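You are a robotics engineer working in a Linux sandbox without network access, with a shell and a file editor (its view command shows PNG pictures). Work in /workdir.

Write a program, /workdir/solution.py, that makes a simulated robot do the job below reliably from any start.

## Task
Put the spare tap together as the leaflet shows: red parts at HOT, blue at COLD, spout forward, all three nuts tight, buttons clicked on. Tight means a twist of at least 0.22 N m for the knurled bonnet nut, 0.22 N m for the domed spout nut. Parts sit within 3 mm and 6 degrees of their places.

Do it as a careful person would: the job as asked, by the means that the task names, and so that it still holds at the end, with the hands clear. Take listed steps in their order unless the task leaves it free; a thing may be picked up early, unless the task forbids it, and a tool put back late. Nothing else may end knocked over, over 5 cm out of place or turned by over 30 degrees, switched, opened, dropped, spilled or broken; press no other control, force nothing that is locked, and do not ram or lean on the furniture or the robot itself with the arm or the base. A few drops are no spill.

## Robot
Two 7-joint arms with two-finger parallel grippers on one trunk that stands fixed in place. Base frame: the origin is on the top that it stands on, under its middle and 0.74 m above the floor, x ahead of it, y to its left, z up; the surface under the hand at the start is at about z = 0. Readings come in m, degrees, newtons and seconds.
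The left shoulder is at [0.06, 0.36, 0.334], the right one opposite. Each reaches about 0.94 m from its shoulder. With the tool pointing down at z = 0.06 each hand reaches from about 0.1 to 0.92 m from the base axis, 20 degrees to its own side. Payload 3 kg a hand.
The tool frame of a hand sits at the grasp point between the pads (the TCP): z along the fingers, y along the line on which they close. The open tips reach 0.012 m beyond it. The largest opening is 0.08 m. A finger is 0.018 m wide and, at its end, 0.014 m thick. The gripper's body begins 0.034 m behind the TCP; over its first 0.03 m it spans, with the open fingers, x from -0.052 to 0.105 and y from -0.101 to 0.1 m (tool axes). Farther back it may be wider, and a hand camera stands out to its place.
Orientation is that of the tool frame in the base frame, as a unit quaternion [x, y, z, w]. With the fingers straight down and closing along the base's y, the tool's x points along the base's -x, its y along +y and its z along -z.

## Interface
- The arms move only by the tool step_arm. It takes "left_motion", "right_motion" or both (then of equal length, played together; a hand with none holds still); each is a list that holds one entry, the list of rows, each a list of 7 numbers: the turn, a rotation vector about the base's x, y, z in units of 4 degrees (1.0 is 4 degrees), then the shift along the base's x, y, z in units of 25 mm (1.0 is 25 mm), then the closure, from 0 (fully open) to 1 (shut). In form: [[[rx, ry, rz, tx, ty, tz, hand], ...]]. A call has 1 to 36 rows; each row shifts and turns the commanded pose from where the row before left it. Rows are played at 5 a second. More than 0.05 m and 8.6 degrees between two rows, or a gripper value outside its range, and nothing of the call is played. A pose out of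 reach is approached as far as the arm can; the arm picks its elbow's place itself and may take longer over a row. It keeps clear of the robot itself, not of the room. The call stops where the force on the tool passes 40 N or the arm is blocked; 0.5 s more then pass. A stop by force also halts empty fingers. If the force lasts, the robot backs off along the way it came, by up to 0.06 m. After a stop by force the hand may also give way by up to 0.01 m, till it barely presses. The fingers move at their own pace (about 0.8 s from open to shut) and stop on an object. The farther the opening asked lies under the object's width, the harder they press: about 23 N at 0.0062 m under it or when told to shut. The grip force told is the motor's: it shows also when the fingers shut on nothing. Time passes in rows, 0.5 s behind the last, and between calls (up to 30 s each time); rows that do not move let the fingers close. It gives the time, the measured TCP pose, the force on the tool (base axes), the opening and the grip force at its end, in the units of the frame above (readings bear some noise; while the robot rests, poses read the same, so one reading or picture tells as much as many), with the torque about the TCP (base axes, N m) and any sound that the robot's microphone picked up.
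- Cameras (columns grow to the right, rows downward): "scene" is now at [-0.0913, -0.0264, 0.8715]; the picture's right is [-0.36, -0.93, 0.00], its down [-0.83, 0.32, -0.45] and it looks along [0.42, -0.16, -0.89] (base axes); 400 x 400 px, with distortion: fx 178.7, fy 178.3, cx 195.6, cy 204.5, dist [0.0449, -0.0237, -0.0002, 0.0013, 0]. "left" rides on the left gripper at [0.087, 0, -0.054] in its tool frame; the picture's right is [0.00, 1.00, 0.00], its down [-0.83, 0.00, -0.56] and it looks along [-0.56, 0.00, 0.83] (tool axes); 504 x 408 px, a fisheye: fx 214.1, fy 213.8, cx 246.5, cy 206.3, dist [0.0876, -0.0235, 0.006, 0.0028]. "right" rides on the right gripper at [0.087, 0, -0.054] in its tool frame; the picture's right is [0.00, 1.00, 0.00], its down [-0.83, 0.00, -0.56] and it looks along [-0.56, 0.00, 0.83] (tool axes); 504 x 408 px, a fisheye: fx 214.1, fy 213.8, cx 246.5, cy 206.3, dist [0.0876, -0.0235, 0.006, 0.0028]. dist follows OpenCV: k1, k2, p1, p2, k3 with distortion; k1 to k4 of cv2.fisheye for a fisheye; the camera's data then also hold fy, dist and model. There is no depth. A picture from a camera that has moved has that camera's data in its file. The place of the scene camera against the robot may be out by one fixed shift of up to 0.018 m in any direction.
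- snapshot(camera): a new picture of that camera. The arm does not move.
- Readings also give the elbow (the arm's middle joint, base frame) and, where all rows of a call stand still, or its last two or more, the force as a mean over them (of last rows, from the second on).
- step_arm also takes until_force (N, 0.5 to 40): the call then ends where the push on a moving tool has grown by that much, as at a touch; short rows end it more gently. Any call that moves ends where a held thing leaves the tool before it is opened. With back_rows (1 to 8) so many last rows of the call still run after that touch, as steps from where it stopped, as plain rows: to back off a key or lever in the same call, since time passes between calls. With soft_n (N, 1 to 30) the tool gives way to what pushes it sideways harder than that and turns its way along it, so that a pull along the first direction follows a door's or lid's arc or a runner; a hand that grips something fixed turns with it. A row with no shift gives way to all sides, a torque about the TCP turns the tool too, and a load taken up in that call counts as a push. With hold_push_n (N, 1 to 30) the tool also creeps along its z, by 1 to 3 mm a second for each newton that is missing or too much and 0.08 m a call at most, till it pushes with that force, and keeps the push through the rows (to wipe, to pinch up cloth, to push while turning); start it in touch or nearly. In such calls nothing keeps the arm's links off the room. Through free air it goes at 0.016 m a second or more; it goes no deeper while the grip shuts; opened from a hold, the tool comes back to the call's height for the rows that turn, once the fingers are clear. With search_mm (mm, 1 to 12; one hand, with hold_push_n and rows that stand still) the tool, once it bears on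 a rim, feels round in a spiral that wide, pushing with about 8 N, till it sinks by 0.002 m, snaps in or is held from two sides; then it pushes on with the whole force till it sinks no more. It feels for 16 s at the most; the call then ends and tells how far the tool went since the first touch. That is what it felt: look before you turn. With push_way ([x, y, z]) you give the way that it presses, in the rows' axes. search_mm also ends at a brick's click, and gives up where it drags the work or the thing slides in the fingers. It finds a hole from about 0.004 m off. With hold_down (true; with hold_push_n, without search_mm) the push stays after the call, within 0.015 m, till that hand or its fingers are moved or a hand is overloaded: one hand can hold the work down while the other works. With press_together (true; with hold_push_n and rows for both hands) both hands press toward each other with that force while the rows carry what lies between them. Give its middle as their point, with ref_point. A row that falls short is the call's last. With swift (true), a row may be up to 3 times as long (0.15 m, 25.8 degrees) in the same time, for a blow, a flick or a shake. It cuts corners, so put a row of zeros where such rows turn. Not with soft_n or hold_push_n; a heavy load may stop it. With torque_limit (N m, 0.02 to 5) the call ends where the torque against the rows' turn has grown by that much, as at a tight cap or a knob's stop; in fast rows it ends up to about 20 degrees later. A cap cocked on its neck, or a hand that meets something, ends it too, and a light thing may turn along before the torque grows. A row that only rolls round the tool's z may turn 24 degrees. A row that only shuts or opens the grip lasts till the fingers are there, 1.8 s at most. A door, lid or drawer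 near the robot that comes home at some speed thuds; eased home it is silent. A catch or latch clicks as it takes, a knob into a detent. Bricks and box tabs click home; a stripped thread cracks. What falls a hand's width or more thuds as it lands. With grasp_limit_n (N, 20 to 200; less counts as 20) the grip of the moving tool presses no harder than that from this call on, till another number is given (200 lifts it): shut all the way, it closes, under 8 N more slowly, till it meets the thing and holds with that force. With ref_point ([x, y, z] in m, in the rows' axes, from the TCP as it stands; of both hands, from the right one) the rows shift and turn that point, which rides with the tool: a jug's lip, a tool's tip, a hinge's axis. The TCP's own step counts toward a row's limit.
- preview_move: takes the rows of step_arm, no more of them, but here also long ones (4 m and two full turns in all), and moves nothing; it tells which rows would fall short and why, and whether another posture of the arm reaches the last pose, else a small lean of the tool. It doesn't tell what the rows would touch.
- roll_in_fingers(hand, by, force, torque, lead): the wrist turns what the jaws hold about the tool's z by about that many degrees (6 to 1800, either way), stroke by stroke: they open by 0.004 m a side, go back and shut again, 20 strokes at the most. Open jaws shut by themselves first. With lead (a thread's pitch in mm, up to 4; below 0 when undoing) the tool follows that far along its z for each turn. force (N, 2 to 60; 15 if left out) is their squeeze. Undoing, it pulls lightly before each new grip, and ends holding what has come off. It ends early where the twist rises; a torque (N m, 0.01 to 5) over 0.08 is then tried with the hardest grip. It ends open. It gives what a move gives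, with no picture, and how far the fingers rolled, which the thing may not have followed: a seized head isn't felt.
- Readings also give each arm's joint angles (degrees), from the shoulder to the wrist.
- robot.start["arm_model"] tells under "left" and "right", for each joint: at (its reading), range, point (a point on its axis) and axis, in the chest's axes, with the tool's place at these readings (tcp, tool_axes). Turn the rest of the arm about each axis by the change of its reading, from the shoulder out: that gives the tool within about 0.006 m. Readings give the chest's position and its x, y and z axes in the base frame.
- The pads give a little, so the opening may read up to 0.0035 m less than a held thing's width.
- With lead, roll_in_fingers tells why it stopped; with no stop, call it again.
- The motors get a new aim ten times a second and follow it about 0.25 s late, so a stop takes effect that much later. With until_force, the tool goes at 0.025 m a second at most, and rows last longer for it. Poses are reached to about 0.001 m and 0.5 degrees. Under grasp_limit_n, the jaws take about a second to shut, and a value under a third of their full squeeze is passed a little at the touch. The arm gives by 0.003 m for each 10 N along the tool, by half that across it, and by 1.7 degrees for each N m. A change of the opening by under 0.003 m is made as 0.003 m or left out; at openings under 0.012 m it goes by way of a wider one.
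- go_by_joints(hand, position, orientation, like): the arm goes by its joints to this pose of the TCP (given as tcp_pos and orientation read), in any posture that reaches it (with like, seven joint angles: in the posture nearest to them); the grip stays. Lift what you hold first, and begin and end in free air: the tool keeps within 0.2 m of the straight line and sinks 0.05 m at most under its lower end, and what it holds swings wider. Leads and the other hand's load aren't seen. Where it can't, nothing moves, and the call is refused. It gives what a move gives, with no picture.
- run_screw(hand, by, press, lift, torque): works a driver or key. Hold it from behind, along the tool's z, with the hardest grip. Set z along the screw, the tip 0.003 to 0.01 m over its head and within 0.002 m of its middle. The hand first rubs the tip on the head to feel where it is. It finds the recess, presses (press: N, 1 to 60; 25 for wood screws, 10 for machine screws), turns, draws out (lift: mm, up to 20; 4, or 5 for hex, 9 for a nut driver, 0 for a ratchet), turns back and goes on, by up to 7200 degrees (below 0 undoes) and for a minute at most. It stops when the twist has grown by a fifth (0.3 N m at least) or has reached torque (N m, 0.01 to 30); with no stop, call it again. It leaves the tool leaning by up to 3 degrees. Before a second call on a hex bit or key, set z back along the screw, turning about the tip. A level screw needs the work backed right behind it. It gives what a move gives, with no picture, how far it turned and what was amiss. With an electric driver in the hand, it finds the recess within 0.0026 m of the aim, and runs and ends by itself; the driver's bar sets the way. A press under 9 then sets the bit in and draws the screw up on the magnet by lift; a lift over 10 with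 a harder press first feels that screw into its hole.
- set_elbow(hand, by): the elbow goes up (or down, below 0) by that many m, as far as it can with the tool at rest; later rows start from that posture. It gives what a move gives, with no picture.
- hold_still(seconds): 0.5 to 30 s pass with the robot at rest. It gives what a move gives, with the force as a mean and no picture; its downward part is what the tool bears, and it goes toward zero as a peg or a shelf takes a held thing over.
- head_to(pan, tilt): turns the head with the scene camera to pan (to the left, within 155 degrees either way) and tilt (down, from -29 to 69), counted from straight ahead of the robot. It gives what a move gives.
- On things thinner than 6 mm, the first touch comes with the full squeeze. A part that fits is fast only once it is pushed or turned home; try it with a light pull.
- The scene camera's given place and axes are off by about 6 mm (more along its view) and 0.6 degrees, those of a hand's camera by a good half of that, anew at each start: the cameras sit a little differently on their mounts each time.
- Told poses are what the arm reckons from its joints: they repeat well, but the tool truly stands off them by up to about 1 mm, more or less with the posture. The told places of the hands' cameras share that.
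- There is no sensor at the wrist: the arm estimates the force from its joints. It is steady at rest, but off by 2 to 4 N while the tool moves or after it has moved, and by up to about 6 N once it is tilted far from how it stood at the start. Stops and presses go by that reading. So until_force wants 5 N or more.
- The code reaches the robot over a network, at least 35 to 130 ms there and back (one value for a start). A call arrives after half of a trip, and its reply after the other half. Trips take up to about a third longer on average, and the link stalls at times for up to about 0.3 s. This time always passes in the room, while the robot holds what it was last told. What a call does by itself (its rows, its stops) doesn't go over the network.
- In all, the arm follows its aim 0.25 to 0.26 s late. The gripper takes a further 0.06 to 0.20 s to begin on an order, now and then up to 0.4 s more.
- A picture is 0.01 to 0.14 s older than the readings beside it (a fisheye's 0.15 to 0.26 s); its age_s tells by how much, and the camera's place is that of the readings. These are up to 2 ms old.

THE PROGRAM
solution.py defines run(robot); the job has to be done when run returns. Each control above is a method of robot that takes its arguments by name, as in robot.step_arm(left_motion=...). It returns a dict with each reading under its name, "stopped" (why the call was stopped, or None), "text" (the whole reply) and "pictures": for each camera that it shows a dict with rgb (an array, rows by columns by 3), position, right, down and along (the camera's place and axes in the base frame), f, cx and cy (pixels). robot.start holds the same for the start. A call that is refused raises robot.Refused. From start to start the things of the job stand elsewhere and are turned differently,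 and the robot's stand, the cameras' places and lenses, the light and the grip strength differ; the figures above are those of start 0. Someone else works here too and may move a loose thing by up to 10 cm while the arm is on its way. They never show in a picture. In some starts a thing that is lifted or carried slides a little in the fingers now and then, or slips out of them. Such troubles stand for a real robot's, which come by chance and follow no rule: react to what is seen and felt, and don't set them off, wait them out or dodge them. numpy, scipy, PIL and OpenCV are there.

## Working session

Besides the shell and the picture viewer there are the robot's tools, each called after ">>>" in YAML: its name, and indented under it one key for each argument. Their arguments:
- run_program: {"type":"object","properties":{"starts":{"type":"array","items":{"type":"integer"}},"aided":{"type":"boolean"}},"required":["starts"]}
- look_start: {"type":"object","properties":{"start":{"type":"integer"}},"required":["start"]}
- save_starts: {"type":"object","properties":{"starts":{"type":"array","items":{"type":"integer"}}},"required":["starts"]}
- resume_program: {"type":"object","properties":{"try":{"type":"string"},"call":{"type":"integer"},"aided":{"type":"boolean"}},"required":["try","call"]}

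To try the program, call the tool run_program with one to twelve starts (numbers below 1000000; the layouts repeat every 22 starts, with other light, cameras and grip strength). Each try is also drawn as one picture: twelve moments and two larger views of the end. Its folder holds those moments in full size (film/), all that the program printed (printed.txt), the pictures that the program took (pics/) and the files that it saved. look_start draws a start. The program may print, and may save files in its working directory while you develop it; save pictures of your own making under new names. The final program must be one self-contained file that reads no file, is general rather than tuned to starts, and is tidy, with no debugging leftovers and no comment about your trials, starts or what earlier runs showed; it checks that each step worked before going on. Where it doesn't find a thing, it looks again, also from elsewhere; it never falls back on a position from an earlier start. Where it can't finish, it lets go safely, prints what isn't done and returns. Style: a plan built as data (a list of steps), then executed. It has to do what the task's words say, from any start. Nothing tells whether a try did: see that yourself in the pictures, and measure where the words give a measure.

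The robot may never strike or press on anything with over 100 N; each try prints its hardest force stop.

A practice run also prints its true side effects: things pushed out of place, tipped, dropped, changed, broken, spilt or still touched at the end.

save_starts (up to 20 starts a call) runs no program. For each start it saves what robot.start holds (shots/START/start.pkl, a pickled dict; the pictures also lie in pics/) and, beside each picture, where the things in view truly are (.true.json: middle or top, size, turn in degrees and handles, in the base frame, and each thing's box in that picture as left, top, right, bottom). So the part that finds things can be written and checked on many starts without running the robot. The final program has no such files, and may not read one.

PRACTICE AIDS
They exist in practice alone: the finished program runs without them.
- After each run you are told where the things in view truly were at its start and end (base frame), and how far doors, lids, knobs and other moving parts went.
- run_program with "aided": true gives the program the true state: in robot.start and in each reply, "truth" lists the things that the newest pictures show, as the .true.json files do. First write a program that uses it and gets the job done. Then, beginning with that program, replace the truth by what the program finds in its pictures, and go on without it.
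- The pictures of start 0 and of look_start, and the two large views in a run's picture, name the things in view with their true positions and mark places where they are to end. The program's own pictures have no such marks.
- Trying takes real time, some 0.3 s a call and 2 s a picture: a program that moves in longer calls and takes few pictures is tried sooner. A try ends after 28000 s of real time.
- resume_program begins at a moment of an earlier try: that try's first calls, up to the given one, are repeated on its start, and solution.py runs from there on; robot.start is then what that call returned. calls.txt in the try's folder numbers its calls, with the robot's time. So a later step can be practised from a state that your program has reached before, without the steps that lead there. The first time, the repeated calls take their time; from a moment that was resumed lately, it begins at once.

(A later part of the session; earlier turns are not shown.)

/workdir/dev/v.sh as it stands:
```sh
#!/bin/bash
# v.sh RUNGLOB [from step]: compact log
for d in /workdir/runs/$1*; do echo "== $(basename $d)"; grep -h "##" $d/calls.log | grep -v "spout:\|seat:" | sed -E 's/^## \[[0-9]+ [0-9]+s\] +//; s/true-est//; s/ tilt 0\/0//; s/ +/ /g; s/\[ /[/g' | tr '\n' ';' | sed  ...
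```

```bash
cd /workdir; sed -n 330,560p src/j_handle.py
```

```text
    def let_go(arm):
        """Open the jaws; gives the part as it then stands."""
        seen = replace(arm.held, pose=arm.pose @ arm.held.pose)
        arm.set_opening(seen.width + PLAY)
        arm.held = None
        return seen

    def passes(self, giver):
        """The grips in which the other hand can take the spout, each as (cost, angle between the hands, grasp).

        The working hand is to end with a grip from above, which it can take from a hand that grips from below.
        """
        giving, final = giver.held.pose.inverse(), giver is self.helper
        for apart, station, yaw in itertools.product((*range(-180, -99, 10), *range(100, 181, 10)), (0.04, 0.085, 0.1, 0.115, 0.125), (0, 180)):
            grasp = tube_grasp(station, roll_round_tube(giving) + apart, yaw)
            roll = abs(roll_round_tube(grasp))
            gap = min(hands_gap(giving, grasp + grasp.R[:, 2] * -back) for back in (0, 0.03, 0.06))
            if gap > 0.006 and SPOUT_SHAPE.distance(grasp @ HAND_BODY[::3]).min() > 0.004:
                aim = roll / 15 + 4 * station + yaw / 360 if final else max(125 - roll, 0) / 15 + 30 * max(0.1 - station, 0)
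                yield aim + ramp(gap, 0.016, 0.006) + abs(abs(apart) - 150) / 200, apart, grasp

    def meetings(self, giver):
        """Where the hands can meet ahead of the robot, each leaning to its own side: (the spout's pose, the taker's grasp)."""
        taker, giving, options = self.other(giver), giver.held.pose.inverse(), []
        for cost, apart, grasp in sorted(self.passes(giver), key=lambda option: option[0])[:40]:
            for x, skew in itertools.product((0.44, 0.5), (-25, 0, 25)):
                heading = skew + 180 * (apart * taker.sign > 0)
                tube = Pose(vec(x, 0, 0.3), turn("z", heading) @ turn("x", -apart / 2 - roll_round_tube(giving)))
                spout = tube @ Pose(vec(-0.075, 0, 0)) @ TUBE.inverse()
                strain = sum(ramp(abs(arm.twist(pose)), 100, TWIST_RANGE) + 2 * ramp(arm.spare_reach(pose), 0.14, 0)
                             for arm, pose in ((giver, spout @ giving), (taker, spout @ grasp @ Pose(UP * -STAND_OFF))))
                options.append((cost + strain + abs(skew) / 200, spout, grasp))
        return [option[1:] for option in sorted(options, key=lambda option: option[0])]

    def hand_over(self, giver):
        """Pass the spout to the other hand; gives that arm."""
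        taker, relief, stand_off = self.other(giver), self.bench.relief(), Pose(UP * -STAND_OFF)
        taker.closure = 0.4
        self.park(taker)
        for spout, grasp in self.meetings(giver)[:80]:
            if (self.route(taker, spout @ grasp @ stand_off, relief, [spout @ grasp])
                    and self.try_go(giver, spout @ giver.held.pose.inverse(), relief, [spout @ giver.held.pose.inverse() @ stand_off])
                    and self.try_go(taker, spout @ grasp @ stand_off, relief, [spout @ grasp], alone=False)):
                break
        else:
            raise Trouble("the hands find no way to meet")
        goal = giver.pose @ giver.held.pose @ grasp
        taker.move(goal @ Pose(UP * -0.06))
        if taker.feel(goal, 8, 5 * MM):
            taker.move(goal @ stand_off)
            raise Trouble("the hands met")
        self.close_on(taker, Sighting(SPOUT, grasp.inverse()))
        self.let_go(giver)
        giver.set_opening(0.048)
        giver.move(giver.pose @ stand_off)
        self.check_grip(taker)
        return taker

    def right_the_spout(self, arm):
        """Pass the spout from hand to hand until it can be set down upright; gives the arm that then holds it."""
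        for _ in range(6):
            if abs(roll_round_tube(arm.held.pose.inverse())) < MOST_ROLL:
                break
            arm = self.hand_over(arm)
        return arm

    def bare_spots(self, arm):
        """Poses for what the hand holds, on bare spots that the working arm reaches well; the best first."""
        bench, held = self.bench, arm.held
        relief = bench.relief(coming=self.assembled)
        heights = relief.grown[0.0]
        to_any, to_tall = (ndimage.distance_transform_edt(~taken) * TABLE.cell
                           for taken in ((heights > 0) | (bench.clutter > 0.5) | ~bench.top, heights > 0.04))
        bare = np.minimum(to_any, to_tall / 2)
        spots = [xy for xy in TABLE.xy[::8, ::8].reshape(-1, 2) if 0.32 < length(xy - self.worker.shoulder[:2]) < 0.65
                 and length(xy - self.helper.shoulder[:2]) > 0.3 and 0.15 < xy[0] < bench.tap.p[0] + 0.03 and xy[1] < 0.22]
        options, attitude = [], release(held)
        again = next_grasp(replace(held, pose=attitude))
        for yaw in range(0, 360, 30):
            turned = Pose(np.zeros(3), turn("z", yaw)) @ attitude
            points = turned @ held.kind.shape.skin[::5]
            for xy in spots:
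                part = turned + vec(*xy, 0)
                gap = min(bare[TABLE.cells(points + vec(*xy, 0))].min(), 0.04)
                if gap > 0.008:
                    then = min(self.arm_cost(self.worker, part @ again, relief), 40) if again else 0
                    options.append((length(xy - arm.pose.p[:2]) / 30 + abs(wrap(yaw)) / 1e5 - gap + then / 200, part))
        return [part for _, part in sorted(options, key=lambda option: option[0])]

    def set_aside(self, arm):
        """Set what the hand holds down on a bare spot."""
        if arm.held.kind is SPOUT:
            arm = self.right_the_spout(arm)
        relief = self.bench.relief()
        poses = (part @ arm.held.pose.inverse() for part in self.bare_spots(arm))
        poses = (pose for pose in poses
                 if arm.reaches(pose) and arm.reaches(pose + UP * LIFT) and relief.body_room(arm, pose) >= 0.005)
        for pose in itertools.islice(poses, 0, 120, 4):
            if self.try_go(arm, pose + UP * LIFT, relief):
                break
        else:
            kind = arm.held.kind
            if kind is SPOUT:
                self.hand_over(arm)
            raise Trouble(f"the {arm.side} hand finds no bare spot for the {kind.name}")
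        if not arm.feel(pose + UP * 0.006, 6, 4 * MM):
            arm.feel(pose + UP * -0.002, 6, 1.2 * MM)
        seen = self.let_go(arm)
        if seen.kind is not SPOUT:
            R = seen.pose.R if seen.fallen else np.eye(3)
            seen = replace(seen, pose=settled(seen.kind, R) + seen.middle * (1, 1, 0), examined=not seen.fallen)
        self.bench.loose.append(seen)
        arm.move(arm.pose + UP * LIFT)
        if seen.kind is SPOUT:
            self.spout_moved = True
            self.look_for(seen)

    def look_for(self, last):
        """Look round the place where a part was last known to be."""
        views = self.scan(last.middle, 40 * len(self.bench.inspected))
        if last.kind is SPOUT:
            self.bench.note_spout(views, Grid.around(last.middle, 0.2, TABLE.cell), last.pose)

    def examine(self, last):
        """Look at a part that may have tumbled from above and from its sides, to tell how it rests."""
        bench, place = self.bench, vec(*last.middle[:2], last.skin[:, 2].min())
        place[2] = min(place[2].clip(0), bench.fixtures[TABLE.cells(place)])
        views = [self.peek(place, heading, 0.1, place[2] + 0.13) for heading in range(0, 360, 90)]
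        views = [view for view in [*views, self.peek(place, 180, 0.02, place[2] + 0.19)] if view]
        bench.forget(last)
        bench.screen(views)
        views = nearest_views(views, place + UP * 0.01, 5)
        seen = views and sight_at_rest(views, last.kind, place)
        if seen and seen.score > LIKELY:
            bench.loose.append(right_way_round(views, seen, last.pose.R[:, 2]))
            bench.inspected.append(place)
        elif not bench.was_inspected(last):
            self.look_for(last)

    def move_aside(self, seen, most_cost=np.inf):
        """Take a part to a bare spot; tells whether that was done."""
        approaches = [approach for approach in self.approaches(seen) if approach.cost < most_cost]
        approach = approaches and self.take(seen, approaches)
        if approach:
            self.bench.clutter[TABLE.cells(seen.skin)] = 1
            self.set_aside(approach.arm)
        return bool(approach)

    def find(self, kind, count=1):
        """So many sure sightings of this kind; while they are lacking, the hands look again and from elsewhere."""
        bench = self.bench

        def in_a_blind_spot():
            self.look_for(Sighting(kind, Pose(bench.blind_spot() - kind.shape.skin.mean(0))))

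        def round_the_spout():
            for spout in bench.sightings(SPOUT):
                self.scan(spout.middle, 60)

        def under_the_spout():
            for spout in bench.sightings(SPOUT):
                if not self.spout_moved and self.move_aside(spout):
                    self.scan(spout.middle)

        def round_the_ports():
            for port in PORTS.values() if kind in bench.upset else ():
                self.look_for(Sighting(kind, bench.tap @ Pose(port)))

        def everywhere():
            bench.upset |= {kind} - {SPOUT}
            views = [view for pictures in self.sweep((-0.04, 0.05, 0.02)).values() for view in pictures]
            bench.screen(views)
            if kind is SPOUT:
                bench.note_spout(views, TABLE)
            bench.note_parts(views, TABLE)
        searches = iter([round_the_ports, round_the_spout, *[in_a_blind_spot] * 3, under_the_spout, everywhere, *[in_a_blind_spot] * 2])
        while True:
            found = bench.sightings(kind)[:count]
            doubtful = next((seen for seen in found if seen.score < SURE and not bench.was_inspected(seen)), None)
            if tumbled := next((seen for seen in found if not seen.examined), None):
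                self.examine(tumbled)
            elif doubtful:
                bench.forget(doubtful)
                self.look_for(doubtful)
            elif len(found) == count:
                return found
            elif search := next(searches, None):
                search()
            else:
                raise Trouble(f"a {kind.name} is nowhere to be seen")

    def make_room(self, seen, cost):
        """Deal with a neighbour that makes this part hard to take up; tells whether there was one."""
        def gap(other):
            return other.kind.shape.distance(other.pose.local(seen.skin[::20])).min()
        neighbours = sorted((other for other in self.bench.believed() if other is not seen and gap(other) < 0.11), key=gap)
        hindering = []
        for other in neighbours:
            hindering.append(other)
            if least_cost(self.approaches(seen, without=hindering)) < cost - AWKWARD:
                if not other.examined:
                    self.examine(other)
                    return True
                if other.score < LIKELY and not self.bench.was_inspected(other):
                    self.bench.forget(other)
                    self.look_for(other)
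                    return True
                return self.move_aside(other, cost)
        return False

    def fetch(self, kind):
        """Bring a part of this kind into the working hand, in a grip that suits its fitting."""
        regrips = 0
        for _ in range(10):
            seen = self.find(kind)[0]
            approaches = sorted(self.approaches(seen), key=lambda approach: approach.cost + 10 * regrips * (not approach.suits))
            cost = least_cost(approaches)
            if cost > 2 * AWKWARD and (self.shove(seen, cost - 4) or self.make_room(seen, cost)):
                continue
            approach = self.take(seen, approaches)
            if approach and approach.suits:
                return
            if approach:
                self.set_aside(approach.arm)
                regrips += 1
        raise Trouble(f"the {kind.name} could not be taken up")
```

```bash
cd /workdir; cat src/k_fit.py src/l_plan.py src/m_run.py
```

```text
# ---------------------------------------------------------------- fitting the parts

@dataclass(frozen=True)
class Aim:
    """What the camera finds on a port: a shape round its axis, from which height up, and its tone."""
    shape: Shape
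    low: float
    tone: object

    @property
    def top(self):
        return self.shape.skin[:, 2].max()


@dataclass(frozen=True, eq=False)
class Step:
    """One part onto one port.

    The part's foot is led down to the height rests, pushed with so many newtons, and belongs at the height home.
    It gets there by that push, with a click, by a drop or by screwing. A swivel turns the fitted spout forward.
    """
    kind: Kind
    port: str
    aim: Aim
    rests: float
    home: float
    push: float = 6.0
    by: str = "push"

    @property
    def name(self):
        place = "facing forward" if self.by == "swivel" else "on the post" if self.port == "post" else f"at {self.port.upper()}"
        return f"{self.kind.name} {place}"

    def placed(self, tap):
        """The part as it is to end."""
        return Sighting(self.kind, tap @ Pose(PORTS[self.port] * (1, 1, 0) + UP * self.home, turn("z", 180)))


THREAD_PITCH = 1.5 * MM
HOVER = 0.028
STROKE = 135        # the wrist's twist either side of its middle while screwing
NUT_DRAG = 3.0      # the domed nut takes the spout this far round with it as it comes tight
POST_TOP = Shape.turned([(102, 103.1, 12.35)], [(103.1, 7.4)])


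def port_colours(view, axis, low, high):
    """The colours on the side of a brass port that faces the camera, in level arcs between two heights."""
    toward = unit((view.pose.p - axis) * (1, 1, 0))
    arc = np.array([turn("z", angle) @ toward * PORT_RADIUS for angle in range(-35, 36, 7)])
    return view.colours(axis + arc + np.multiply.outer(np.arange(low, high, 0.002), UP)[:, None])[0]


def shows_home(view, step, axis):
    """Whether a picture shows the part on its place: by its colour, or else by how much of the brass port it hides."""
    look, top, hides = step.kind.look, PORTS[step.port][2], step.home + step.kind.height
    if look.tone in (red, blue):
        return silhouette([view], look.face, Pose(axis + UP * step.home), look.tone, look.contrast, level_shifts(0.003)).max() > 0.3
    bare = goldenness(port_colours(view, axis, hides + 0.005, top - 0.001)) > 0.08
    hidden = brass(port_colours(view, axis, DECK + 0.002, min(hides - 0.005, top))) < 0.25
    return step.kind.radius < PORT_RADIUS or (all(bare.mean(1) > 0.4) and hidden.sum() >= 0.7 * hidden.size)


class Fitter(Handler):
    """Carries out the steps of the plan."""

    def __init__(self, robot):
        super().__init__(robot)
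        self.axes = {}      # by step, of the port on which its part has been left
        self.turned = collections.Counter()     # by step, how far its nut has been screwed
        self.step = None    # the one in hand
        self.judged = []    # sightings that are known to be out of the way of the steps to come
        self.lost = []      # parts that are yet to be looked for, as they were last known
        self.troubled = False

    def attitudes(self, step, axis, grasp, relief):
        """A part's orientations on its port that leave the hand room in this grasp, the best first."""
        arm, options = self.worker, []
        for yaw in range(130, 231, 10) if step.kind is SPOUT else range(0, 360, 10):
            R = self.bench.tap.R @ turn("z", yaw + NUT_DRAG)
            pose = Pose(axis + UP * step.rests, R) @ grasp
            hover = pose + UP * (step.aim.top + HOVER - step.rests)
            room = relief.body_room(arm, pose)
            if room >= 0.002 and arm.reaches(pose) and arm.reaches(hover):
                twist = STROKE if step.by == "screw" else arm.twist(arm.pose) / 2
                cost = abs(yaw - 180) / 5 if step.kind is SPOUT else abs(arm.twist(pose) - twist) / 60
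                options.append((cost + BODY_COST[room] + 4 * ramp(min(map(arm.spare_reach, (pose, hover))), 0.01, 0), R))
        return [R for _, R in sorted(options, key=lambda option: option[0])]

    def come_over(self, step, axis, grasp):
        """Take the hand to where it holds a part over its port in this grasp; gives the part's orientation."""
        relief = self.bench.relief(bare_port=step.port)
        for R in self.attitudes(step, axis, grasp, relief)[:6]:
            if self.try_go(self.worker, Pose(axis + UP * (step.aim.top + HOVER), R) @ grasp, relief):
                return R
        raise Trouble(f"the hand has no room for the {step.name}")

    def sight_port(self, step, axis):
        """The port's axis as the camera sees it past what the hand holds."""
        arm = self.worker
        views = self.look_twice(arm, axis, self.bench.relief(bare_port=step.port))
        self.check_grip(arm)
        for view in views:
            view.blank(view.tool @ arm.held.skin)
        pose, share = fit_pose(views, step.aim.shape, Pose(axis), upright(views), (5, 3, 2, 1.5),
                               creases=False, tone=step.aim.tone, spacing=0.7 * MM, lowest=step.aim.low)
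        return pose.p * (1, 1, 0) if share > 0.1 and length(pose.p - axis) < 0.006 else axis

    def lower(self, step, axis, R):
        """Lead the part down onto its place and push it home; gives the port's axis."""
        arm, axis = self.worker, self.sight_port(step, axis)

        def with_foot_at(height):
            return Pose(axis + UP * height, R) @ arm.held.pose.inverse()

        def is_down():
            return "snap" in arm.heard if step.by == "click" else (arm.pose @ arm.held.pose).p[2] < step.rests + 0.003
        arm.move(with_foot_at(step.aim.top + 0.006), 0.012)
        arm.heard = ""
        for attempt, push in enumerate(step.push * vec(1, 1.4, 1.4)):
            if attempt == 2:
                arm.play([arm.pose] * 2, hold_push_n=8, search_mm=4, push_way=[0, 0, -1])
            if not is_down():
                arm.feel(with_foot_at(step.rests - (step.by != "drop") * (0.002 + 0.0003 * push)), push, 1.5 * MM)
            if is_down() or not arm.grips():
                break
        self.check_grip(arm)
        if not is_down():
            raise Trouble(f"the {step.name} does not go in")
        return axis

    def line_up(self, axis, R, height):
        """Hold the spout's hub upright over its post by looks down the bore; gives the post's axis."""
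        arm, shifts = self.worker, level_shifts(0.005, 0.15 * MM)
        for _ in range(4):
            arm.move(Pose(axis + UP * height, R) @ arm.held.pose.inverse(), 0.008)
            view = arm.look()
            spout = hub_in_view(view, view.tool @ arm.held.pose)
            if spout is None:
                raise Trouble("the spout's hub is not where the hand should hold it")
            arm.held.pose = arm.pose.inverse() @ spout
            axis = axis + shifts[silhouette([view], POST_TOP, Pose(axis), None, 12, shifts).argmax()]
            if length((spout.p - axis)[:2]) < 0.5 * MM and angle_between(spout.R[:, 2], UP) < 0.8:
                break
        return axis

    def lower_spout(self, step, axis, R):
        """Lead the spout's hub down its post till it is home, or at least safely on; gives the post's axis."""
        arm = self.worker
        for _ in range(3):
            for clearance in (HOVER, 0.007):
                axis = self.line_up(axis, R, step.aim.top + clearance)
            for _ in range(2):
                if not arm.feel(Pose(axis + UP * step.rests, R) @ arm.held.pose.inverse(), step.push, 1.5 * MM):
                    break
            self.check_grip(arm)
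            if (arm.pose @ arm.held.pose).p[2] < step.aim.top - 0.018:
                return axis
        raise Trouble("the spout does not go onto its post")

    def press_home(self, step, axis):
        """Push a part that is stuck on its port down: a button by its top, the others with a fingertip on either side."""
        arm, top = self.worker, max(step.home + step.kind.height, 0.076)
        arm.closure = 0.97 if step.by == "click" else 1 - 2 * (PORT_RADIUS + 0.002) / FULL_OPENING
        grasp = Pose(UP * 0.012, pointing_down())
        R = self.come_over(replace(step, kind=RING, rests=top), axis, grasp)
        arm.feel(Pose(axis + UP * (top - 0.003 - 0.0003 * step.push), R) @ grasp, max(step.push, 12), 2 * MM)
        self.withdraw(arm)

    def screw(self, step, axis):
        """Run the nut down its thread in strokes of the wrist until it twice resists at once, and tighten it."""
        arm, grip = self.worker, step.kind.grip
        grasp = part_grasp(step.kind, 0, 0)
        low = step.home + grasp.p[2] + 0.001

        def stroke(twist, height, stride, **options):
            start, angle = arm.pose, twist - arm.twist(arm.pose)
            shift = vec(*axis[:2], height) - start.p
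            count = int(max(abs(angle) / stride, length(shift) / MM)) + 1
            arm.play([Pose(start.p + shift * k / count, turn("z", angle * k / count) @ start.R)
                      for k in range(1, count + 1)], **options)
            return arm.twist(start) - arm.twist(arm.pose)

        def take_hold():
            arm.set_opening(grip.width + 1.4 * PLAY)
            stroke(STROKE, low + THREAD_PITCH * 0.6, 22)
            self.close_on(arm, Sighting(step.kind, grasp.inverse()), squeeze=32)
        if not arm.held:
            arm.closure = 1 - (grip.width + 1.4 * PLAY) / FULL_OPENING
            arm.feel(Pose(axis + UP * step.rests, self.come_over(step, axis, grasp)) @ grasp, 8, 4 * MM)
            take_hold()
        strokes = []
        while len(strokes) < 2 or max(strokes[-2:]) > 45:
            if len(strokes) == 12:
                raise Trouble(f"the {step.name} does not come tight")
            lead = (arm.twist(arm.pose) + STROKE) / 360 * THREAD_PITCH
            strokes.append(stroke(-STROKE, arm.pose.p[2] - lead, 12, give=4, torque_limit=0.35))
            self.turned[step] += strokes[-1]
            take_hold()
        stroke(STROKE - 70, low, 4, give=4)
        if self.turned[step] < 600:
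            raise Trouble(f"the {step.name} binds before it is home")

    def confirm(self, step, axis):
        """See that the part is on its place; a second and third look are from other sides."""
        view = self.worker.look()
        for heading in (150, 210):
            if view and shows_home(view, step, axis):
                return
            if step.by == "drop":
                self.press_home(step, axis)
            view = self.peek(axis, heading, 0.1)
        if not (view and shows_home(view, step, axis)):
            self.lost.append(step.placed(self.bench.tap))
            raise Trouble(f"the {step.name} does not show on its place")

    def sight_fitted_spout(self, spout):
        """Bring the record of the spout on its post up to date."""
        views = [view for heading in (100, 260) for view in [self.peek(spout.middle, heading, 0.1)] if view]

        def outlined(pose):
            return silhouette(views, SPOUT_SHAPE, pose, whiteness, 0.25)[0] if views else 0
        pose = max((Pose(spout.pose.p, turn("z", yaw) @ spout.pose.R) for yaw in range(-60, 61, 2)), key=outlined)
        if outlined(pose) < 0.2 or gleam(views, pose)[0] < 0.4:
            raise Trouble("the spout does not show on its post")
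        spout.pose, _ = fit_pose(views, SPOUT_SHAPE, pose, [0.0007, 0.0007, 0.005, 0.01, 0.04, 0.05], about=pose)

    def swing(self, spout, angle):
        """Take the fitted spout by its tube and turn it round the post."""
        relief = self.bench.relief(without=[spout])
        poses = [Pose(spout.pose.p, turn("z", part) @ spout.pose.R) for part in np.linspace(0, angle, int(abs(angle) / 2) + 2)]
        for approach in itertools.islice(unlike(self.approaches(spout)), 60):
            arm, path = approach.arm, [pose @ approach.grasp for pose in poses]
            arm.closure = 1 - (SPOUT.grip.width + PLAY) / FULL_OPENING
            if (all(map(arm.reaches, path)) and self.is_clear(arm, path, relief, 0.002)
                    and self.try_go(arm, arm.within_reach(path[0] + UP * LIFT), relief, path)):
                break
        else:
            raise Trouble("no arm finds a way to turn the spout")
        if not arm.feel(path[0], 8, 4 * MM):
            arm.set_opening(SPOUT.grip.width - 0.001)
            arm.play(path + path[-1:], give=4, until_force=20)
            arm.set_opening(SPOUT.grip.width + PLAY)
            spout.pose = poses[-1]
        self.withdraw(arm)

    def swivel(self, step):
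        """See that the spout is down on its post and faces forward, and put right what is not so."""
        spout = next(seen for seen in self.bench.fitted if seen.kind is SPOUT)
        nut = next((done for done in self.axes if done.kind is DOMED_NUT), None)
        goal = step.placed(self.bench.tap).pose
        lead, leeway = (0, 4) if nut else (NUT_DRAG, 1.8)
        for _ in range(5):
            self.sight_fitted_spout(spout)
            angle = wrap(bearing(goal.R[:, 0]) + lead - bearing(spout.pose.R[:, 0]))
            if abs(angle) > leeway:
                self.swing(spout, angle)
                if nut:
                    self.finish(nut)
            elif spout.pose.p[2] > step.home + 0.004 and not nut:
                self.press_home(step, goal.p * (1, 1, 0))
            else:
                return
        raise Trouble("the spout does not come to its place")

    def finish(self, step):
        """Screw a part on if it is a nut, let go of it and check it."""
        arm = self.worker
        try:
            if step.by == "screw":
                self.screw(step, self.axes[step])
        finally:
            if arm.held:
                self.let_go(arm)
        self.withdraw(arm)
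        if step.kind is not SPOUT:
            self.confirm(step, self.axes[step])

    def note_fitted(self, step, axis, R):
        self.axes[step] = axis
        self.bench.fitted.append(Sighting(step.kind, Pose(axis + UP * step.home, R)))

    def find_all(self, plan):
        """See where the parts of all steps are."""
        self.assembled = [step.placed(self.bench.tap) for step in plan if step.by != "swivel"]
        for kind in (SPOUT, *KINDS):
            self.find(kind, sum(seen.kind is kind for seen in self.assembled))

    def clear_the_way(self):
        """Move aside the parts that the hand could hardly take up once the steps before theirs are done."""
        bench, coming = self.bench, self.assembled[len(self.axes):]
        bench.upset &= {seen.kind for seen in coming}
        bench.loose = [seen for seen in bench.loose if seen.examined or seen.kind in bench.upset]
        for kind in (SPOUT, *KINDS):
            turns = [index for index, seen in enumerate(coming) if seen.kind is kind]
            for _ in range(3 * len(turns)):
                seen = next((seen for seen in bench.sightings(kind)[:len(turns)] if seen not in self.judged), None)
                if seen is None or turns == [0]:
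                    break
                self.judged.append(seen)
                later = least_cost(self.approaches(seen, coming=coming[:turns[-1]]))
                if later > AWKWARD and not seen.examined:
                    self.examine(seen)
                elif later > AWKWARD:
                    self.move_aside(seen, min(later - 4, 2 * AWKWARD))

    def carry_out(self, step):
        """Do what is left to do of a step."""
        self.step = step
        if step.by == "swivel":
            return self.swivel(step)
        if step not in self.axes:
            self.clear_the_way()
            self.fetch(step.kind)
            axis = step.placed(self.bench.tap).pose.p * (1, 1, 0)
            R = self.come_over(step, axis, self.worker.held.pose.inverse())
            self.note_fitted(step, (self.lower_spout if step.kind is SPOUT else self.lower)(step, axis, R), R)
        self.finish(step)

    def trace(self, lost):
        """Look for a lost part. One that was lost at its port and shows nowhere else is taken to be on it."""
        bench, step = self.bench, self.step
        goal = step.placed(bench.tap).pose if step and step.kind is lost.kind else None

        def at_the_port(seen):
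            return goal is not None and length((seen.pose.p - goal.p)[:2]) < 0.008

        def count_elsewhere():
            return sum(seen.score > LIKELY and not at_the_port(seen) for seen in bench.sightings(lost.kind))
        known = count_elsewhere()
        bench.upset |= {lost.kind} - {SPOUT}
        self.look_for(lost)
        for seen in bench.sightings(lost.kind):
            if not seen.examined and seen.score < SURE:
                self.examine(seen)
        if at_the_port(lost) and count_elsewhere() > known and step in self.axes:
            del self.axes[step], bench.fitted[-1]
        elif at_the_port(lost) and count_elsewhere() <= known and step not in self.axes:
            if lost.kind is SPOUT:
                self.sight_fitted_spout(Sighting(SPOUT, goal))
            bench.loose = [seen for seen in bench.loose if not at_the_port(seen)]
            self.note_fitted(step, goal.p * (1, 1, 0), goal.R)
            if step.push > 10:
                self.press_home(step, self.axes[step])

    def recover(self):
        """Back off after a trouble, set down what a hand still holds and look for what it has lost."""
        for arm in self.arms:
            arm.play([arm.pose] * 3)
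            if arm.held and not arm.grips():
                self.lost.append(self.let_go(arm))
            if arm.pose.p[2] < 0.16:
                self.withdraw(arm)
        for arm in self.arms:
            if arm.held:
                self.set_aside(arm)
        while self.lost:
            self.trace(self.lost.pop())

    def insist(self, action, *arguments):
        """Do something, and after a trouble try again a few times; tells whether it was done."""
        for _ in range(7):
            try:
                if self.troubled and self.bench:
                    self.recover()
                self.troubled = False
                action(*arguments)
                return True
            except (Trouble, self.robot.Refused, ArithmeticError, LookupError, ValueError) as trouble:
                self.troubled = True
                print(f"Trouble: {trouble}.")
        return False

    def stand_down(self):
        """Take the hands out of the way."""
        for arm in self.arms if self.bench else ():
            self.park(arm)

    def let_everything_go(self):
        """Lower what a hand still holds till it touches, and open the hand."""
        for arm in self.arms:
            if arm.held:
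                arm.feel(arm.pose + UP * -arm.pose.p[2], 6, 4 * MM)
                self.let_go(arm)
                arm.play(straight(arm.pose, arm.pose + UP * 0.1))


# ---------------------------------------------------------------- the plan

SIDES = {"hot": red, "cold": blue}
VALVE = Aim(Shape.turned([(50, 61.4, 12.7)]), 0.052, yellowness)
FLANGE = {side: Aim(Shape.turned([(62, 64.5, 12.1), (64.5, 106.6, 4.4)]), 0.062, colour) for side, colour in SIDES.items()}
STEM = {side: Aim(FLANGE[side].shape, 0.072, colour) for side, colour in SIDES.items()}
STEM_END = {side: Aim(Shape.turned([(100, 106.6, 4.4)]), 0.102, colour) for side, colour in SIDES.items()}
POST = Aim(Shape.turned([(50, 103.1, 12.35)]), 0.07, yellowness)
POST_END = Aim(POST.shape, 0.097, yellowness)

PLAN = [
    *(Step(SEAT, side, VALVE, 0.056, 0.036) for side in SIDES),
    Step(RED_CARTRIDGE, "hot", VALVE, 0.048, 0.048),
    Step(BLUE_CARTRIDGE, "cold", VALVE, 0.048, 0.048),
    *(Step(BONNET_NUT, side, FLANGE[side], 0.056, 0.052, by="screw") for side in SIDES),
    *(Step(KNOB, side, STEM[side], 0.070, 0.070, push=12) for side in SIDES),
    Step(RED_BUTTON, "hot", STEM_END["hot"], 0.102, 0.102, push=16, by="click"),
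    Step(BLUE_BUTTON, "cold", STEM_END["cold"], 0.102, 0.102, push=16, by="click"),
    Step(DIVERTER, "post", POST, 0.080, 0.080),
    Step(RING, "post", POST, 0.088, 0.050, by="drop"),
    Step(SPOUT, "post", POST, 0.062, 0.058, by="drop"),
    Step(SPOUT, "post", POST, 0.058, 0.058, by="swivel"),
    Step(RING, "post", POST_END, 0.088, 0.088),
    Step(DOMED_NUT, "post", POST_END, 0.100, 0.096, by="screw"),
    Step(SPOUT, "post", POST_END, 0.058, 0.058, by="swivel"),
]


def run(robot):
    fitter, left_to_do = Fitter(robot), list(PLAN)
    if fitter.insist(fitter.survey):
        fitter.insist(fitter.find_all, PLAN)
        while left_to_do and fitter.insist(fitter.carry_out, left_to_do[0]):
            left_to_do.pop(0)
    if not fitter.insist(fitter.stand_down):
        fitter.let_everything_go()
    for step in left_to_do:
        print(f"Not done: {step.name}.")
    if not left_to_do:
        print("The tap is assembled.")
```

```bash
cd /workdir; cat src/d_parts.py src/d_tumbled.py
```

```text
# ---------------------------------------------------------------- the small parts

@dataclass(frozen=True)
class Look:
    """What stands out of a part in a picture: a face, by its tone and that much contrast, and marks.

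    A mark is (tone, height, band of radii, band to compare it with, contrast between the two), in mm.
    crisp is the share of the outline that edges draw in a good picture.
    """
    face: Shape
    tone: object
    contrast: float
    marks: tuple
    crisp: float = 0.28


@dataclass(frozen=True)
class Grip:
    """The fingertips' height over the part's foot, the width there, the squeeze and the most lean."""
    height: float
    width: float
    squeeze: float = 200.0
    lean: float = 30.0


@dataclass(frozen=True, eq=False)
class Kind:
    name: str
    shape: Shape
    grip: Grip
    look: Look
    mouth: float = 0.0      # the radius of the opening under a part that has a right way up, in mm
    lies: tuple = (90,)     # the tilts at which it rests on its side

    @property
    def height(self):
        """At the axis that it stands or turns on."""
        return self.shape.skin[np.linalg.norm(self.shape.skin[:, :2], axis=1) < 0.02, 2].max()

    @property
    def radius(self):
        return max(radius for _, _, radius in self.shape.pieces)


@dataclass(eq=False)
class Sighting:
    kind: Kind
    pose: Pose
    score: float = 1.0
    fallen: bool = False        # a small part that lies on its side or upside down
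    examined: bool = True       # whether it is known which way up it is

    @property
    def width(self):
        return 2 * self.kind.radius if self.fallen else self.kind.grip.width

    @property
    def skin(self):
        return self.pose @ self.kind.shape.skin

    @property
    def core(self):
        """Some points just inside the skin, which nothing touches when the part slides along a thing."""
        shape = self.kind.shape
        return self.pose @ (shape.skin - 2.5 * MM * shape.normals)[::7] + UP * 2 * MM

    @property
    def middle(self):
        return self.pose @ self.kind.shape.skin.mean(0)


def cartridge(name, colour):
    shape = Shape.turned([(0, 14, 8.5), (14, 16.5, 12.1), (16.5, 58.6, 4.4)])
    marks = (colour, 15, (0, 11), (18, 22), 0.6), (colour, 55, (0, 3), (18, 22), 0.5)
    return Kind(name, shape, Grip(0.042, 0.009), Look(shape, colour, 0.4, marks), lies=(61, 100))


def button(name, colour):
    shape = Shape.turned([(0, 9.2, 8.6)])
    return Kind(name, shape, Grip(0.002, 0.018), Look(shape, colour, 0.4, ((colour, 7, (0, 7), (11, 14), 0.6),)), mouth=4.6)


SEAT = Kind("rubber seat", Shape.turned([(0, 11, 8.7)], [(11, 3.8)]), Grip(0.006, 0.0175, squeeze=20),
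            Look(Shape.turned([(0, 11, 8.7)]), darkness, 0.3, ((darkness, 8, (3, 8), (11, 15), 0.45),)))
RED_CARTRIDGE, BLUE_CARTRIDGE = cartridge("red cartridge", red), cartridge("blue cartridge", blue)
BONNET_NUT = Kind("bonnet nut", Shape.turned([(0, 15, 16.8)], [(15, 6.7)]), Grip(0.009, 0.035, lean=0),
                  Look(Shape.turned([(14.5, 15, 16.8)], [(15, 6.7)]), whiteness, 0.3,
                       ((whiteness, 15, (9, 15), (20, 24), 0.45), (whiteness, 15, (8, 11), (0, 4), 0.7))), mouth=13.4)
KNOB = Kind("knob", Shape.turned([(0, 5, 20.4), (5, 29.4, 22.4)], [(31.9, 4.4)]), Grip(0.014, 0.046),
            Look(Shape.turned([(4, 30, 21.5)], [(31.9, 4.4)]), whiteness, 0.07,
                 ((whiteness, 28, (7, 17), (28, 33), 0.15), (whiteness, 32, (6, 12), (0, 2.5), 0.4)), crisp=0.15), mouth=6.4)
RED_BUTTON, BLUE_BUTTON = button("red button", red), button("blue button", blue)
DIVERTER = Kind("diverter", Shape.turned([(0, 21, 7.3), (21, 33, 3.9)]), Grip(0.025, 0.008, lean=21),
                Look(Shape.turned([(2, 21, 7.3)]), goldenness, 0.15,
                     ((goldenness, 17, (3, 7), (12, 16), 0.25), (whiteness, 33, (0, 3), (6, 9), 0.4))))
RING = Kind("bearing ring", Shape.turned([(0, 7, 18.9)], [(0, 13.4), (7, 13.4)]), Grip(0.001, 0.038),
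            Look(Shape.turned([(5, 7, 18.9)], [(5, 13.4), (7, 13.4)]), whiteness, 0.3,
                 ((whiteness, 7, (14.5, 18), (21, 25), 0.45), (whiteness, 7, (14.5, 18), (7, 11), 0.45))))
DOMED_NUT = Kind("domed nut", Shape.turned([(0, 19.5, 19), (19.5, 22, 17.2)]), Grip(0.004, 0.038, lean=0),
                 Look(Shape.turned([(20, 21.5, 17.4)]), whiteness, 0.3,
                      ((whiteness, 22, (0, 6), (22, 26), 0.45), (whiteness, 22, (11, 16), (20, 24), 0.45))), mouth=13.4)
KINDS = (SEAT, RED_CARTRIDGE, BLUE_CARTRIDGE, BONNET_NUT, KNOB, RED_BUTTON, BLUE_BUTTON, DIVERTER, RING, DOMED_NUT)
SURE, LIKELY, FAINT = 0.65, 0.48, 0.22      # scores of sightings


def upright(views):
    """The spread for fitting a thing that stands; several views also tell how far the camera's height is out."""
    return [0.003, 0.003, 0.0012 if len(views) > 1 else FIXED] + [FIXED] * 3


def mark_maps(views, kinds, grid, foot=0.0):
    """For each kind, how well its marks show over each cell, from 0 to 1."""
    def show(layer, marks):
        tones = {tone: tone(layer.rgb) for tone in {mark[0] for mark in marks}}
        return [np.tanh((layer.mean(tones[tone], *vec(*inside) * MM) - layer.mean(tones[tone], *vec(*outside) * MM)) / contrast)
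                for tone, _, inside, outside, contrast in marks]
    every, maps = {mark for kind in kinds for mark in kind.look.marks}, {}
    for height in {mark[1] for mark in every}:
        marks = [mark for mark in every if mark[1] == height]
        shown = fuse(views, grid, foot + height * MM, functools.partial(show, marks=marks), len(marks), 0.018, 0.5)
        maps.update(zip(marks, shown.clip(0)))
    return {kind: np.prod([maps[mark] for mark in kind.look.marks], axis=0) ** (1 / len(kind.look.marks)) for kind in kinds}


def sight(views, kind, pose, reaches):
    """A part drawn onto the edges near this pose, scored by how well its outline shows."""
    look = kind.look
    fitted, share = fit_pose(views, kind.shape, pose, upright(views), reaches)
    score = silhouette(views, look.face, fitted, look.tone, look.contrast)[0] * ramp(share, 0.05, look.crisp)
    return Sighting(kind, Pose(vec(*fitted.p[:2], pose.p[2])), float(score))


def overlap(one, other):
    return length((one.middle - other.middle)[:2]) < 0.8 * (one.kind.radius + other.kind.radius)


def sight_parts(views, grid, known):
    """The small parts that stand on the table, outside the known cells; the best seen first."""
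    found = []
    for kind, marks in mark_maps(views, KINDS, grid).items():
        for score, xy in grid.peaks(marks * ~known, 0.012, 0.4)[:8]:
            near = nearest_views(views, vec(*xy, 0), 4)
            if near:
                found.append(sight(near, kind, Pose(vec(*xy, 0)), (3, 2, 1.5)))
                found[-1].score *= score
    kept = []
    for seen in sorted(found, key=lambda seen: -seen.score):
        if seen.score > FAINT and not any(overlap(seen, other) for other in kept):
            kept.append(seen)
    return kept


def settled(kind, R):
    """A part's pose on the table in this orientation, with its middle over the origin."""
    skin = kind.shape.skin @ R.T
    return Pose(-vec(*skin[:, :2].mean(0), skin[:, 2].min()), R)


def level_shifts(reach, step=0.6 * MM):
    steps = np.arange(-reach, reach + step / 2, step)
    return np.array([(x, y, 0) for x in steps for y in steps if np.hypot(x, y) <= reach])


def sight_again(views, seen, reach=0.006):
    """A part's exact place, near where it was seen."""
    look, shifts = seen.kind.look, level_shifts(reach)
    pose = seen.pose + shifts[silhouette(views, look.face, seen.pose, look.tone, look.contrast, shifts).argmax()]
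    return sight(views, seen.kind, pose, (2.5, 2, 1.5))


# ---------------------------------------------------------------- parts that may have tumbled

KNOB_BORE = Shape.turned([(0, 0.1, 4.7)])
KNOB_FACES = 19.7 * MM      # between the radii of the knob's top and of its wider foot


def edginess(views, grid, foot):
    """From 0 to 1, how sharply the colour changes just over this level."""
    return fuse(views, grid, foot + 0.008, lambda layer: [np.hypot(*layer.edge)], screened=not foot)[0]


def outlined(views, kind, pose, shifts=((0, 0, 0),)):
    ways = (None, 7), (kind.look.tone, kind.look.contrast)
    return np.mean([silhouette(views, kind.shape, pose, tone, contrast, shifts) for tone, contrast in ways], axis=0)


def sight_among(views, kind, poses, reach):
    """The best of these poses, moved onto the part's outline; also gives the share of that which edges draw."""
    shifts = level_shifts(reach, 1.5 * MM)
    scores = np.array([outlined(views, kind, pose, shifts) for pose in poses])
    best, shift = np.unravel_index(scores.argmax(), scores.shape)
    pose, share = fit_pose(views, kind.shape, poses[best] + shifts[shift], [0.003, 0.003, 0.001, FIXED, FIXED, 0.1],
                           (2.5, 1.5, 1.5), creases=False)
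    score = float(outlined(views, kind, pose)[0] * ramp(share, 0.05, 0.28))
    return Sighting(kind, pose + UP * (poses[best].p[2] - pose.p[2]), score, fallen=bool(pose.R[2, 2] < 0.9)), share


def sight_at_rest(views, kind, place):
    """A part near this place, in the attitude whose outline fits best; one that stands is given as upright."""
    def attitudes(tilt):
        return [settled(kind, turn("z", yaw) @ turn("y", tilt)) + place for yaw in range(0, 360 if tilt % 180 else 1, 15)]
    seen, _ = max((sight_among(views, kind, attitudes(tilt), 0.014) for tilt in (0, 180, *kind.lies)),
                  key=lambda fit: fit[0].score * fit[1])
    return replace(seen, pose=Pose(vec(*seen.pose.p[:2], place[2])), fallen=False) if abs(seen.pose.R[2, 2]) > 0.9 else seen


def sight_strays(views, kind, grid, foot, news):
    """Parts of this kind, however they lie, at the spots of a level where the most edges are new."""
    spots = cv2.GaussianBlur(np.float32(news), (0, 0), 0.8 * max(kind.radius, kind.height / 2) / grid.cell)
    found = [sight_at_rest(near, kind, vec(*xy, foot)) for _, xy in grid.peaks(spots, 0.014, 0.08)[:5]
             for near in [nearest_views(views, vec(*xy, foot + 0.01), 4)] if near]
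    return [seen for seen in found if seen.score > 0.3]


def foot_radius(view, pose):
    """The radius of the knob's face at this pose, from its bore to its far rim."""
    shifts = level_shifts(0.003, 0.2 * MM) @ pose.R.T
    face = pose + shifts[silhouette([view], KNOB_BORE, pose, brightness, -1.5, shifts).argmax()]
    away, radii = bearing(-face.local(view.pose.p)), np.arange(17, 22.6, 0.25) * MM
    rays = np.array([turn("z", away + angle)[:, 0] for angle in range(-40, 41, 4)])
    colours = view.colours(face @ np.multiply.outer(radii, rays))[0]
    steps = np.linalg.norm(colours[4:] - colours[:-4], axis=-1)
    return radii[2 + (steps / (steps.max(0) + 3)).mean(1).argmax()]


def shows_foot(views, seen):
    """How much the end that this sighting takes for the foot looks like it; 0 if no picture shows that end."""
    def facing(least, most):
        return [view for view in views if least <= angle_between(seen.pose.p - view.pose.p, seen.pose.R[:, 2]) < most]
    if seen.kind is KNOB:
        return sum(np.clip((foot_radius(view, seen.pose) - KNOB_FACES) / MM, -0.5, 0.5) for view in facing(38, 68))
    mouth = Shape.turned([(0, 0.1, seen.kind.mouth)])
    return sum(silhouette([view], mouth, seen.pose, brightness, -0.25, level_shifts(0.001, 0.5 * MM)).max() - 0.4 for view in facing(0, 60))


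def right_way_round(views, seen, expected):
    """The sighting, turned end for end if its ends show so; in doubt its axis is nearer the expected one."""
    pose = seen.pose @ Pose(UP * seen.kind.height, turn("x", 180))
    ways = [seen, replace(seen, pose=pose, fallen=True)] if seen.kind.mouth else [seen]
    return max(ways, key=lambda way: len(ways) == 1 or shows_foot(views, way) + 0.1 * way.pose.R[:, 2] @ expected)
```

```bash
cd /workdir; for s in 44 52 53 58; do echo == $s; grep -n "Trouble" runs/049_start$s/printed.txt | cut -c1-130 | awk -F: '{k=$2$3; c[k]++; if(c[k]<=1) print}' ; done; cat dev/log.py | head -120; cat dev/u.sh
```

```text
== 44
1:Trouble: the right arm was stopped: stopped in row 5 (right hand): the held thing left the tool; the commanded pose is now the m
== 52
1:Trouble: a knob is nowhere to be seen.
2:Trouble: the right arm fell short of its aim.
4:Trouble: the left arm fell short of its aim.
5:Trouble: the right arm finds no clear way back.
8:Trouble: no arm finds a way to the rubber seat.
15:Trouble: the hand met something over the red cartridge.
16:Trouble: a diverter is nowhere to be seen.
== 53
1:Trouble: no arm finds a way to the bonnet nut.
8:Trouble: no arm finds a way to the rubber seat.
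15:Trouble: the right arm finds no clear way back.
16:Trouble: the right arm fell short of its aim.
== 58
1:Trouble: the left arm finds no clear way back.
2:Trouble: the left arm fell short of its aim.
import pickle, traceback, time as _time, zlib
np.set_printoptions(precision=1, suppress=True, linewidth=200)
class Spy:
    """dev: logs calls, keeps pictures and truth"""
    def __init__(s, robot):
        s.r = robot; s.start = robot.start; s.Refused = robot.Refused; s.shots = []; s.truth = []; s.tag = ''; s.t = 0; s.f = open('calls.log', 'w'); s.n = 0; s.step = None
    def __getattr__(s, name):
        def call(**kw):
            r = getattr(s.r, name)(**kw); s.n += 1
            if 'time_s' in r: s.t = r['time_s']
            if 'right_joint angles' in r: s.q = {k: np.array(r[k + '_joint angles']) for k in ('left', 'right')}
            if r.get('truth'): s.truth = r['truth']
            if name == 'snapshot': s.last = r['pictures'][kw['camera']]; s.truth = r.get('truth') or []
            side = 'left' if 'left_motion' in kw else 'right'
            extra = [l for l in r['text'].split('\n') if l.startswith(('heard', 'stopped')) or 'would fall' in l]
            o = {k: v for k, v in kw.items() if 'motion' not in k}
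            if name == 'step_arm':
                m = np.array(kw[side + '_motion'][0]); g = lambda k: np.array(r[f'{side}_{k}'])
                print(s.n, f'{s.t:.0f}', s.tag, side[0], len(m), 'rz%.0f dz%.1f c%.2f' % (m[:, 2].sum() * 4, m[:, 5].sum() * 25, m[-1, 6]), o or '', g('tcp_pos') * 1000, 'F', g('wrist_force'), 'Tz%.2f' % g('wrist_torque')[2], 'op%.1f gf%.0f' % (g('opening') * 1000, g('gripper_force')), [e[:60] for e in extra] or '', ('\n   TEXT ' + r['text'].split('time_s')[0][:500]) if 'search_mm' in kw else '', file=s.f, flush=True)
            elif name != 'preview_move' or extra: print(s.n, name, o, [e[:200] for e in extra], file=s.f, flush=True)
            return r
        return call
SPY = None
def say(*a, quiet=True):
    if not quiet: print(f'[{SPY.n} {SPY.t:.0f}s]', *a, flush=True)
    print(f'## [{SPY.n} {SPY.t:.0f}s]', *a, file=SPY.f, flush=True)
KEY = dict(zip(KINDS + (SPOUT,), ['rubber valve seat', 'red cart', 'blue cart', 'bonnet', 'acrylic knob', 'red index', 'blue index', 'diverter', 'bearing ring', 'domed', 'swivel spout']))
MID = dict(zip(KINDS + (SPOUT,), [vec(0, 0, z * MM) for z in (6, 30, 30, 8, 16, 5, 5, 17, 4, 13)] + [vec(.08, 0, .036)]))
def err(kind, pose):
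    c = pose @ MID[kind]; T = [t for t in SPY.truth if KEY[kind] in t['name']]
    if not T: return 'no truth'
    t = min(T, key=lambda t: length(t['centre'] - c))
    return f"true-est {(t['centre'] - c) * 1000} tilt {t['tilt']}/{angle_between(pose.R[:, 2], UP):.0f}" + (f" yaw {t['yaw']}/{bearing(pose.R[:, 0]) + 90:.0f}" if kind is SPOUT else '')
def hook(cls, name, after=None, before=None):
    old = getattr(cls, name); static = isinstance(cls.__dict__.get(name), staticmethod)
    def new(*a, **k):
        tag = SPY.tag
        if name != 'look': SPY.tag = name
        if before: before(*a, **k)
        try: r = old(*a, **k)
        finally: SPY.tag = tag
        if after: after(r, *a, **k)
        return r
    setattr(cls, name, staticmethod(new) if static else new)
def _look(v, arm):
    c = dict(SPY.last); c['rgb'] = cv2.imencode('.png', c['rgb'])[1]
    c.update(p=arm.pose.p, R=arm.pose.R, opening=arm.opening, cor=arm.correction, gain=arm.gain, side=arm.side, q=SPY.q[arm.side], tag=SPY.tag, n=SPY.n, truth=SPY.truth, step=getattr(SPY, 'step', None),
             held=arm.held and (arm.held.kind.name, arm.held.pose.p, arm.held.pose.R))
    with open('shots.pkl', 'ab') as f: pickle.dump(c, f)
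    if arm.held and SPY.truth and SPY.tag != 'look_twice': say('   held', err(arm.held.kind, arm.pose @ arm.held.pose), 'op%.1f' % (arm.opening * 1000), quiet=True)
hook(Arm, 'look', _look)
def _survey(r, s):
    say('tap', s.bench.tap.p * 1000, round(bearing(s.bench.tap.R[:, 0]), 2), [(a.correction * 1000) for a in s.arms])
    say(' '.join(f'{x.kind.name}:{x.score:.2f}({x.pose.p[0]*1000:.0f},{x.pose.p[1]*1000:.0f})' for x in s.bench.loose))
hook(Scout, 'survey', _survey)
hook(Scout, 'scan', before=lambda s, p, *a: say('  scan', p * 1000))
hook(Scout, 'sweep'); hook(Scout, 'round_the_tap')
hook(Handler, 'look_closely', lambda r, s, arm, seen, relief: say('  close', seen.kind.name, seen.pose.p[:2] * 1000, arm.side, 'lean%.0f' % angle_between(-arm.pose.R[:, 2], UP), r and f'{r.score:.2f} moved {(r.pose.p - seen.pose.p)[:2] * 1000} ' + err(r.kind, r.pose)))
hook(Handler, 'take', lambda r, s, *a: r and (r.arm.look(), None))
hook(Handler, 'set_aside', lambda r, s, arm: say('  set aside', s.bench.loose[-1].kind.name, s.bench.loose[-1].pose.p * 1000))
hook(Handler, 'hand_over', lambda r, s, g: (say('  passed', r.side, 'station', TUBE.local(r.held.pose.inverse().p)[0] * 1000 // 1, 'roll %.0f' % roll_round_tube(r.held.pose.inverse())), r.look()))
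hook(Fitter, 'sight_port', lambda r, s, step, axis: say('  port', (r - axis)[:2] * 1000))
hook(Handler, 'come_down', lambda r, s, seen, A: r and (r.cost > 8 or not r.suits) and say('  c%.0f' % r.cost, 'SHOVE' * (r.shove is not None), 'unsuited' * (not r.suits)))
hook(Fitter, 'come_over')
def _ex(r, s, last):
    x = s.bench.loose[-1]; ok = x.kind is last.kind and length(x.middle - last.middle) < .03
    say('  examined', last.kind.name, '%.2f' % last.score, last.middle * 1000, '->', ('%.2f ' % x.score + err(x.kind, x.pose)) if ok else None)
hook(Handler, 'examine', _ex)
hook(Fitter, 'trace', lambda r, s, lost: say('  traced', lost.kind.name, lost.pose.p * 1000, [(round(x.score, 2), x.middle * 1000 // 1, x.fallen) for x in s.bench.sightings(lost.kind)], 'truly', [(np.array(t['centre']) * 1000 // 1, t['tilt']) for t in SPY.truth if KEY[lost.kind] in t['name']], 'ON PORT' * (s.step in s.axes)))
hook(Fitter, 'lower', lambda r, s, step, *a: say('  foot %.1f' % ((s.worker.pose @ s.worker.held.pose).p[2] * 1000 - step.rests * 1000), s.worker.force, s.worker.heard))
hook(Fitter, 'confirm', lambda r, s, step, axis: say('  done', err(step.kind, Pose(axis + UP * step.home))))
_sh = shows_home
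def shows_home(*a):
    r = _sh(*a)
    if not r: say('  NOTHOME')
    return r
hook(Fitter, 'line_up'); hook(Fitter, 'press_home', before=lambda *a: say('  PRESS')); hook(Fitter, 'swing', before=lambda s, sp, a: say('  swing %.1f' % a))
hook(Fitter, 'lower_spout', lambda r, s, step, *a: say('  foot %.1f' % ((s.worker.pose @ s.worker.held.pose).p[2] * 1000 - step.rests * 1000), s.worker.force))
hook(Fitter, 'sight_fitted_spout', lambda r, s, sp: say('  spout z%.1f' % (sp.pose.p[2] * 1000), err(SPOUT, sp.pose)))
hook(Fitter, 'screw', lambda r, s, step, axis: say('  turned %.0f' % s.turned[step]))
_ti = Trouble.__init__
def _trouble(s, *a):
    _ti(s, *a); say('TROUBLE', a[0][:90], '@', '>'.join(f.name for f in traceback.extract_stack()[-9:-1] if f.name not in ('new', 'run', 'insist', '<module>')))
Trouble.__init__ = _trouble
def _step(s, step):
    SPY.step = PLAN.index(step); say('STEP', SPY.step, step.name)
    b = s.bench; N = lambda L: [(x.kind.name, x.pose.p, x.pose.R, x.score) for x in L]
    pickle.dump(dict(n=SPY.n, tap=(b.tap.p, b.tap.R), fixtures=b.fixtures.astype(np.float16), clutter=b.clutter.astype(np.float16), top=b.top, old_edges=b.old_edges, shown=b.shown.astype(np.float16), inspected=b.inspected, loose=N(b.loose), fitted=N(b.fitted), cor=[a.correction for a in s.arms], gain=[a.gain for a in s.arms], closure=[a.closure for a in s.arms], worker=s.arms.index(s.worker)), open(f'state{SPY.step}.pkl', 'wb'))
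hook(Fitter, 'carry_out', before=_step)
def brief():
    import sys
    t, e, tb = sys.exc_info()
    return f'{t.__name__}: {e} @ ' + ' > '.join(f'{f.name}:{f.lineno}' for f in traceback.extract_tb(tb) if f.name not in ('new', 'run'))

def restore(f, path):
    st = pickle.load(open(path, 'rb')); N = lambda L: [Sighting(BYNAME[n], Pose(p, R), sc) for n, p, R, sc in L]
    b = f.bench = Bench.__new__(Bench); b.tap = Pose(*st['tap']); b.fixtures = st['fixtures'].astype(np.float32); b.clutter = st['clutter'].astype(np.float32)
    b.top = st.get('top', TABLE.xy[..., 1] > -0.5); b.upset = set(); b.old_edges = st.get('old_edges', {}); b.shown = st['shown'].astype(np.float32); b.inspected = st['inspected']; f.assembled = [s.placed(b.tap) for s in PLAN if s.by != 'swivel']; b.loose, b.fitted = N(st['loose']), N(st['fitted']); f.worker = f.arms[st['worker']]; f.helper = f.arms[1 - st['worker']]
    for a, c, g, k in zip(f.arms, st['cor'], st['gain'], st['closure']): a.correction, a.gain, a.closure = c, g, k
BYNAME = {k.name: k for k in KINDS + (SPOUT,)}
#!/bin/bash
# compact log, repeats dropped
/workdir/dev/v.sh "$@" | sed -E 's/held [^;]*;//g; s/moved \[[^]]*\] //g; s/ @ [^;]*>([a-z_<>]+>[a-z_]+>[a-z_]+);/ @\1;/g' | python3 -c "
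import sys,re
for l in sys.stdin:
    out=[];seen={}
    for p in l.strip().split(';'):
        p=re.sub(r'(-?\d\d+)\.\d?',r'\1',p)
        if p.startswith('TROUBLE'):
            seen[p]=seen.get(p,0)+1
            if seen[p]>1: continue
        if p.startswith('scan') and out and out[-1].startswith('scan'): out[-1]=re.sub(r'\+\d+$','',out[-1])+'+%d'%(int((re.findall(r'\+(\d+)$',out[-1]) or [0])[0])+1); continue
        out.append(p)
    print(';'.join(out))
"
```

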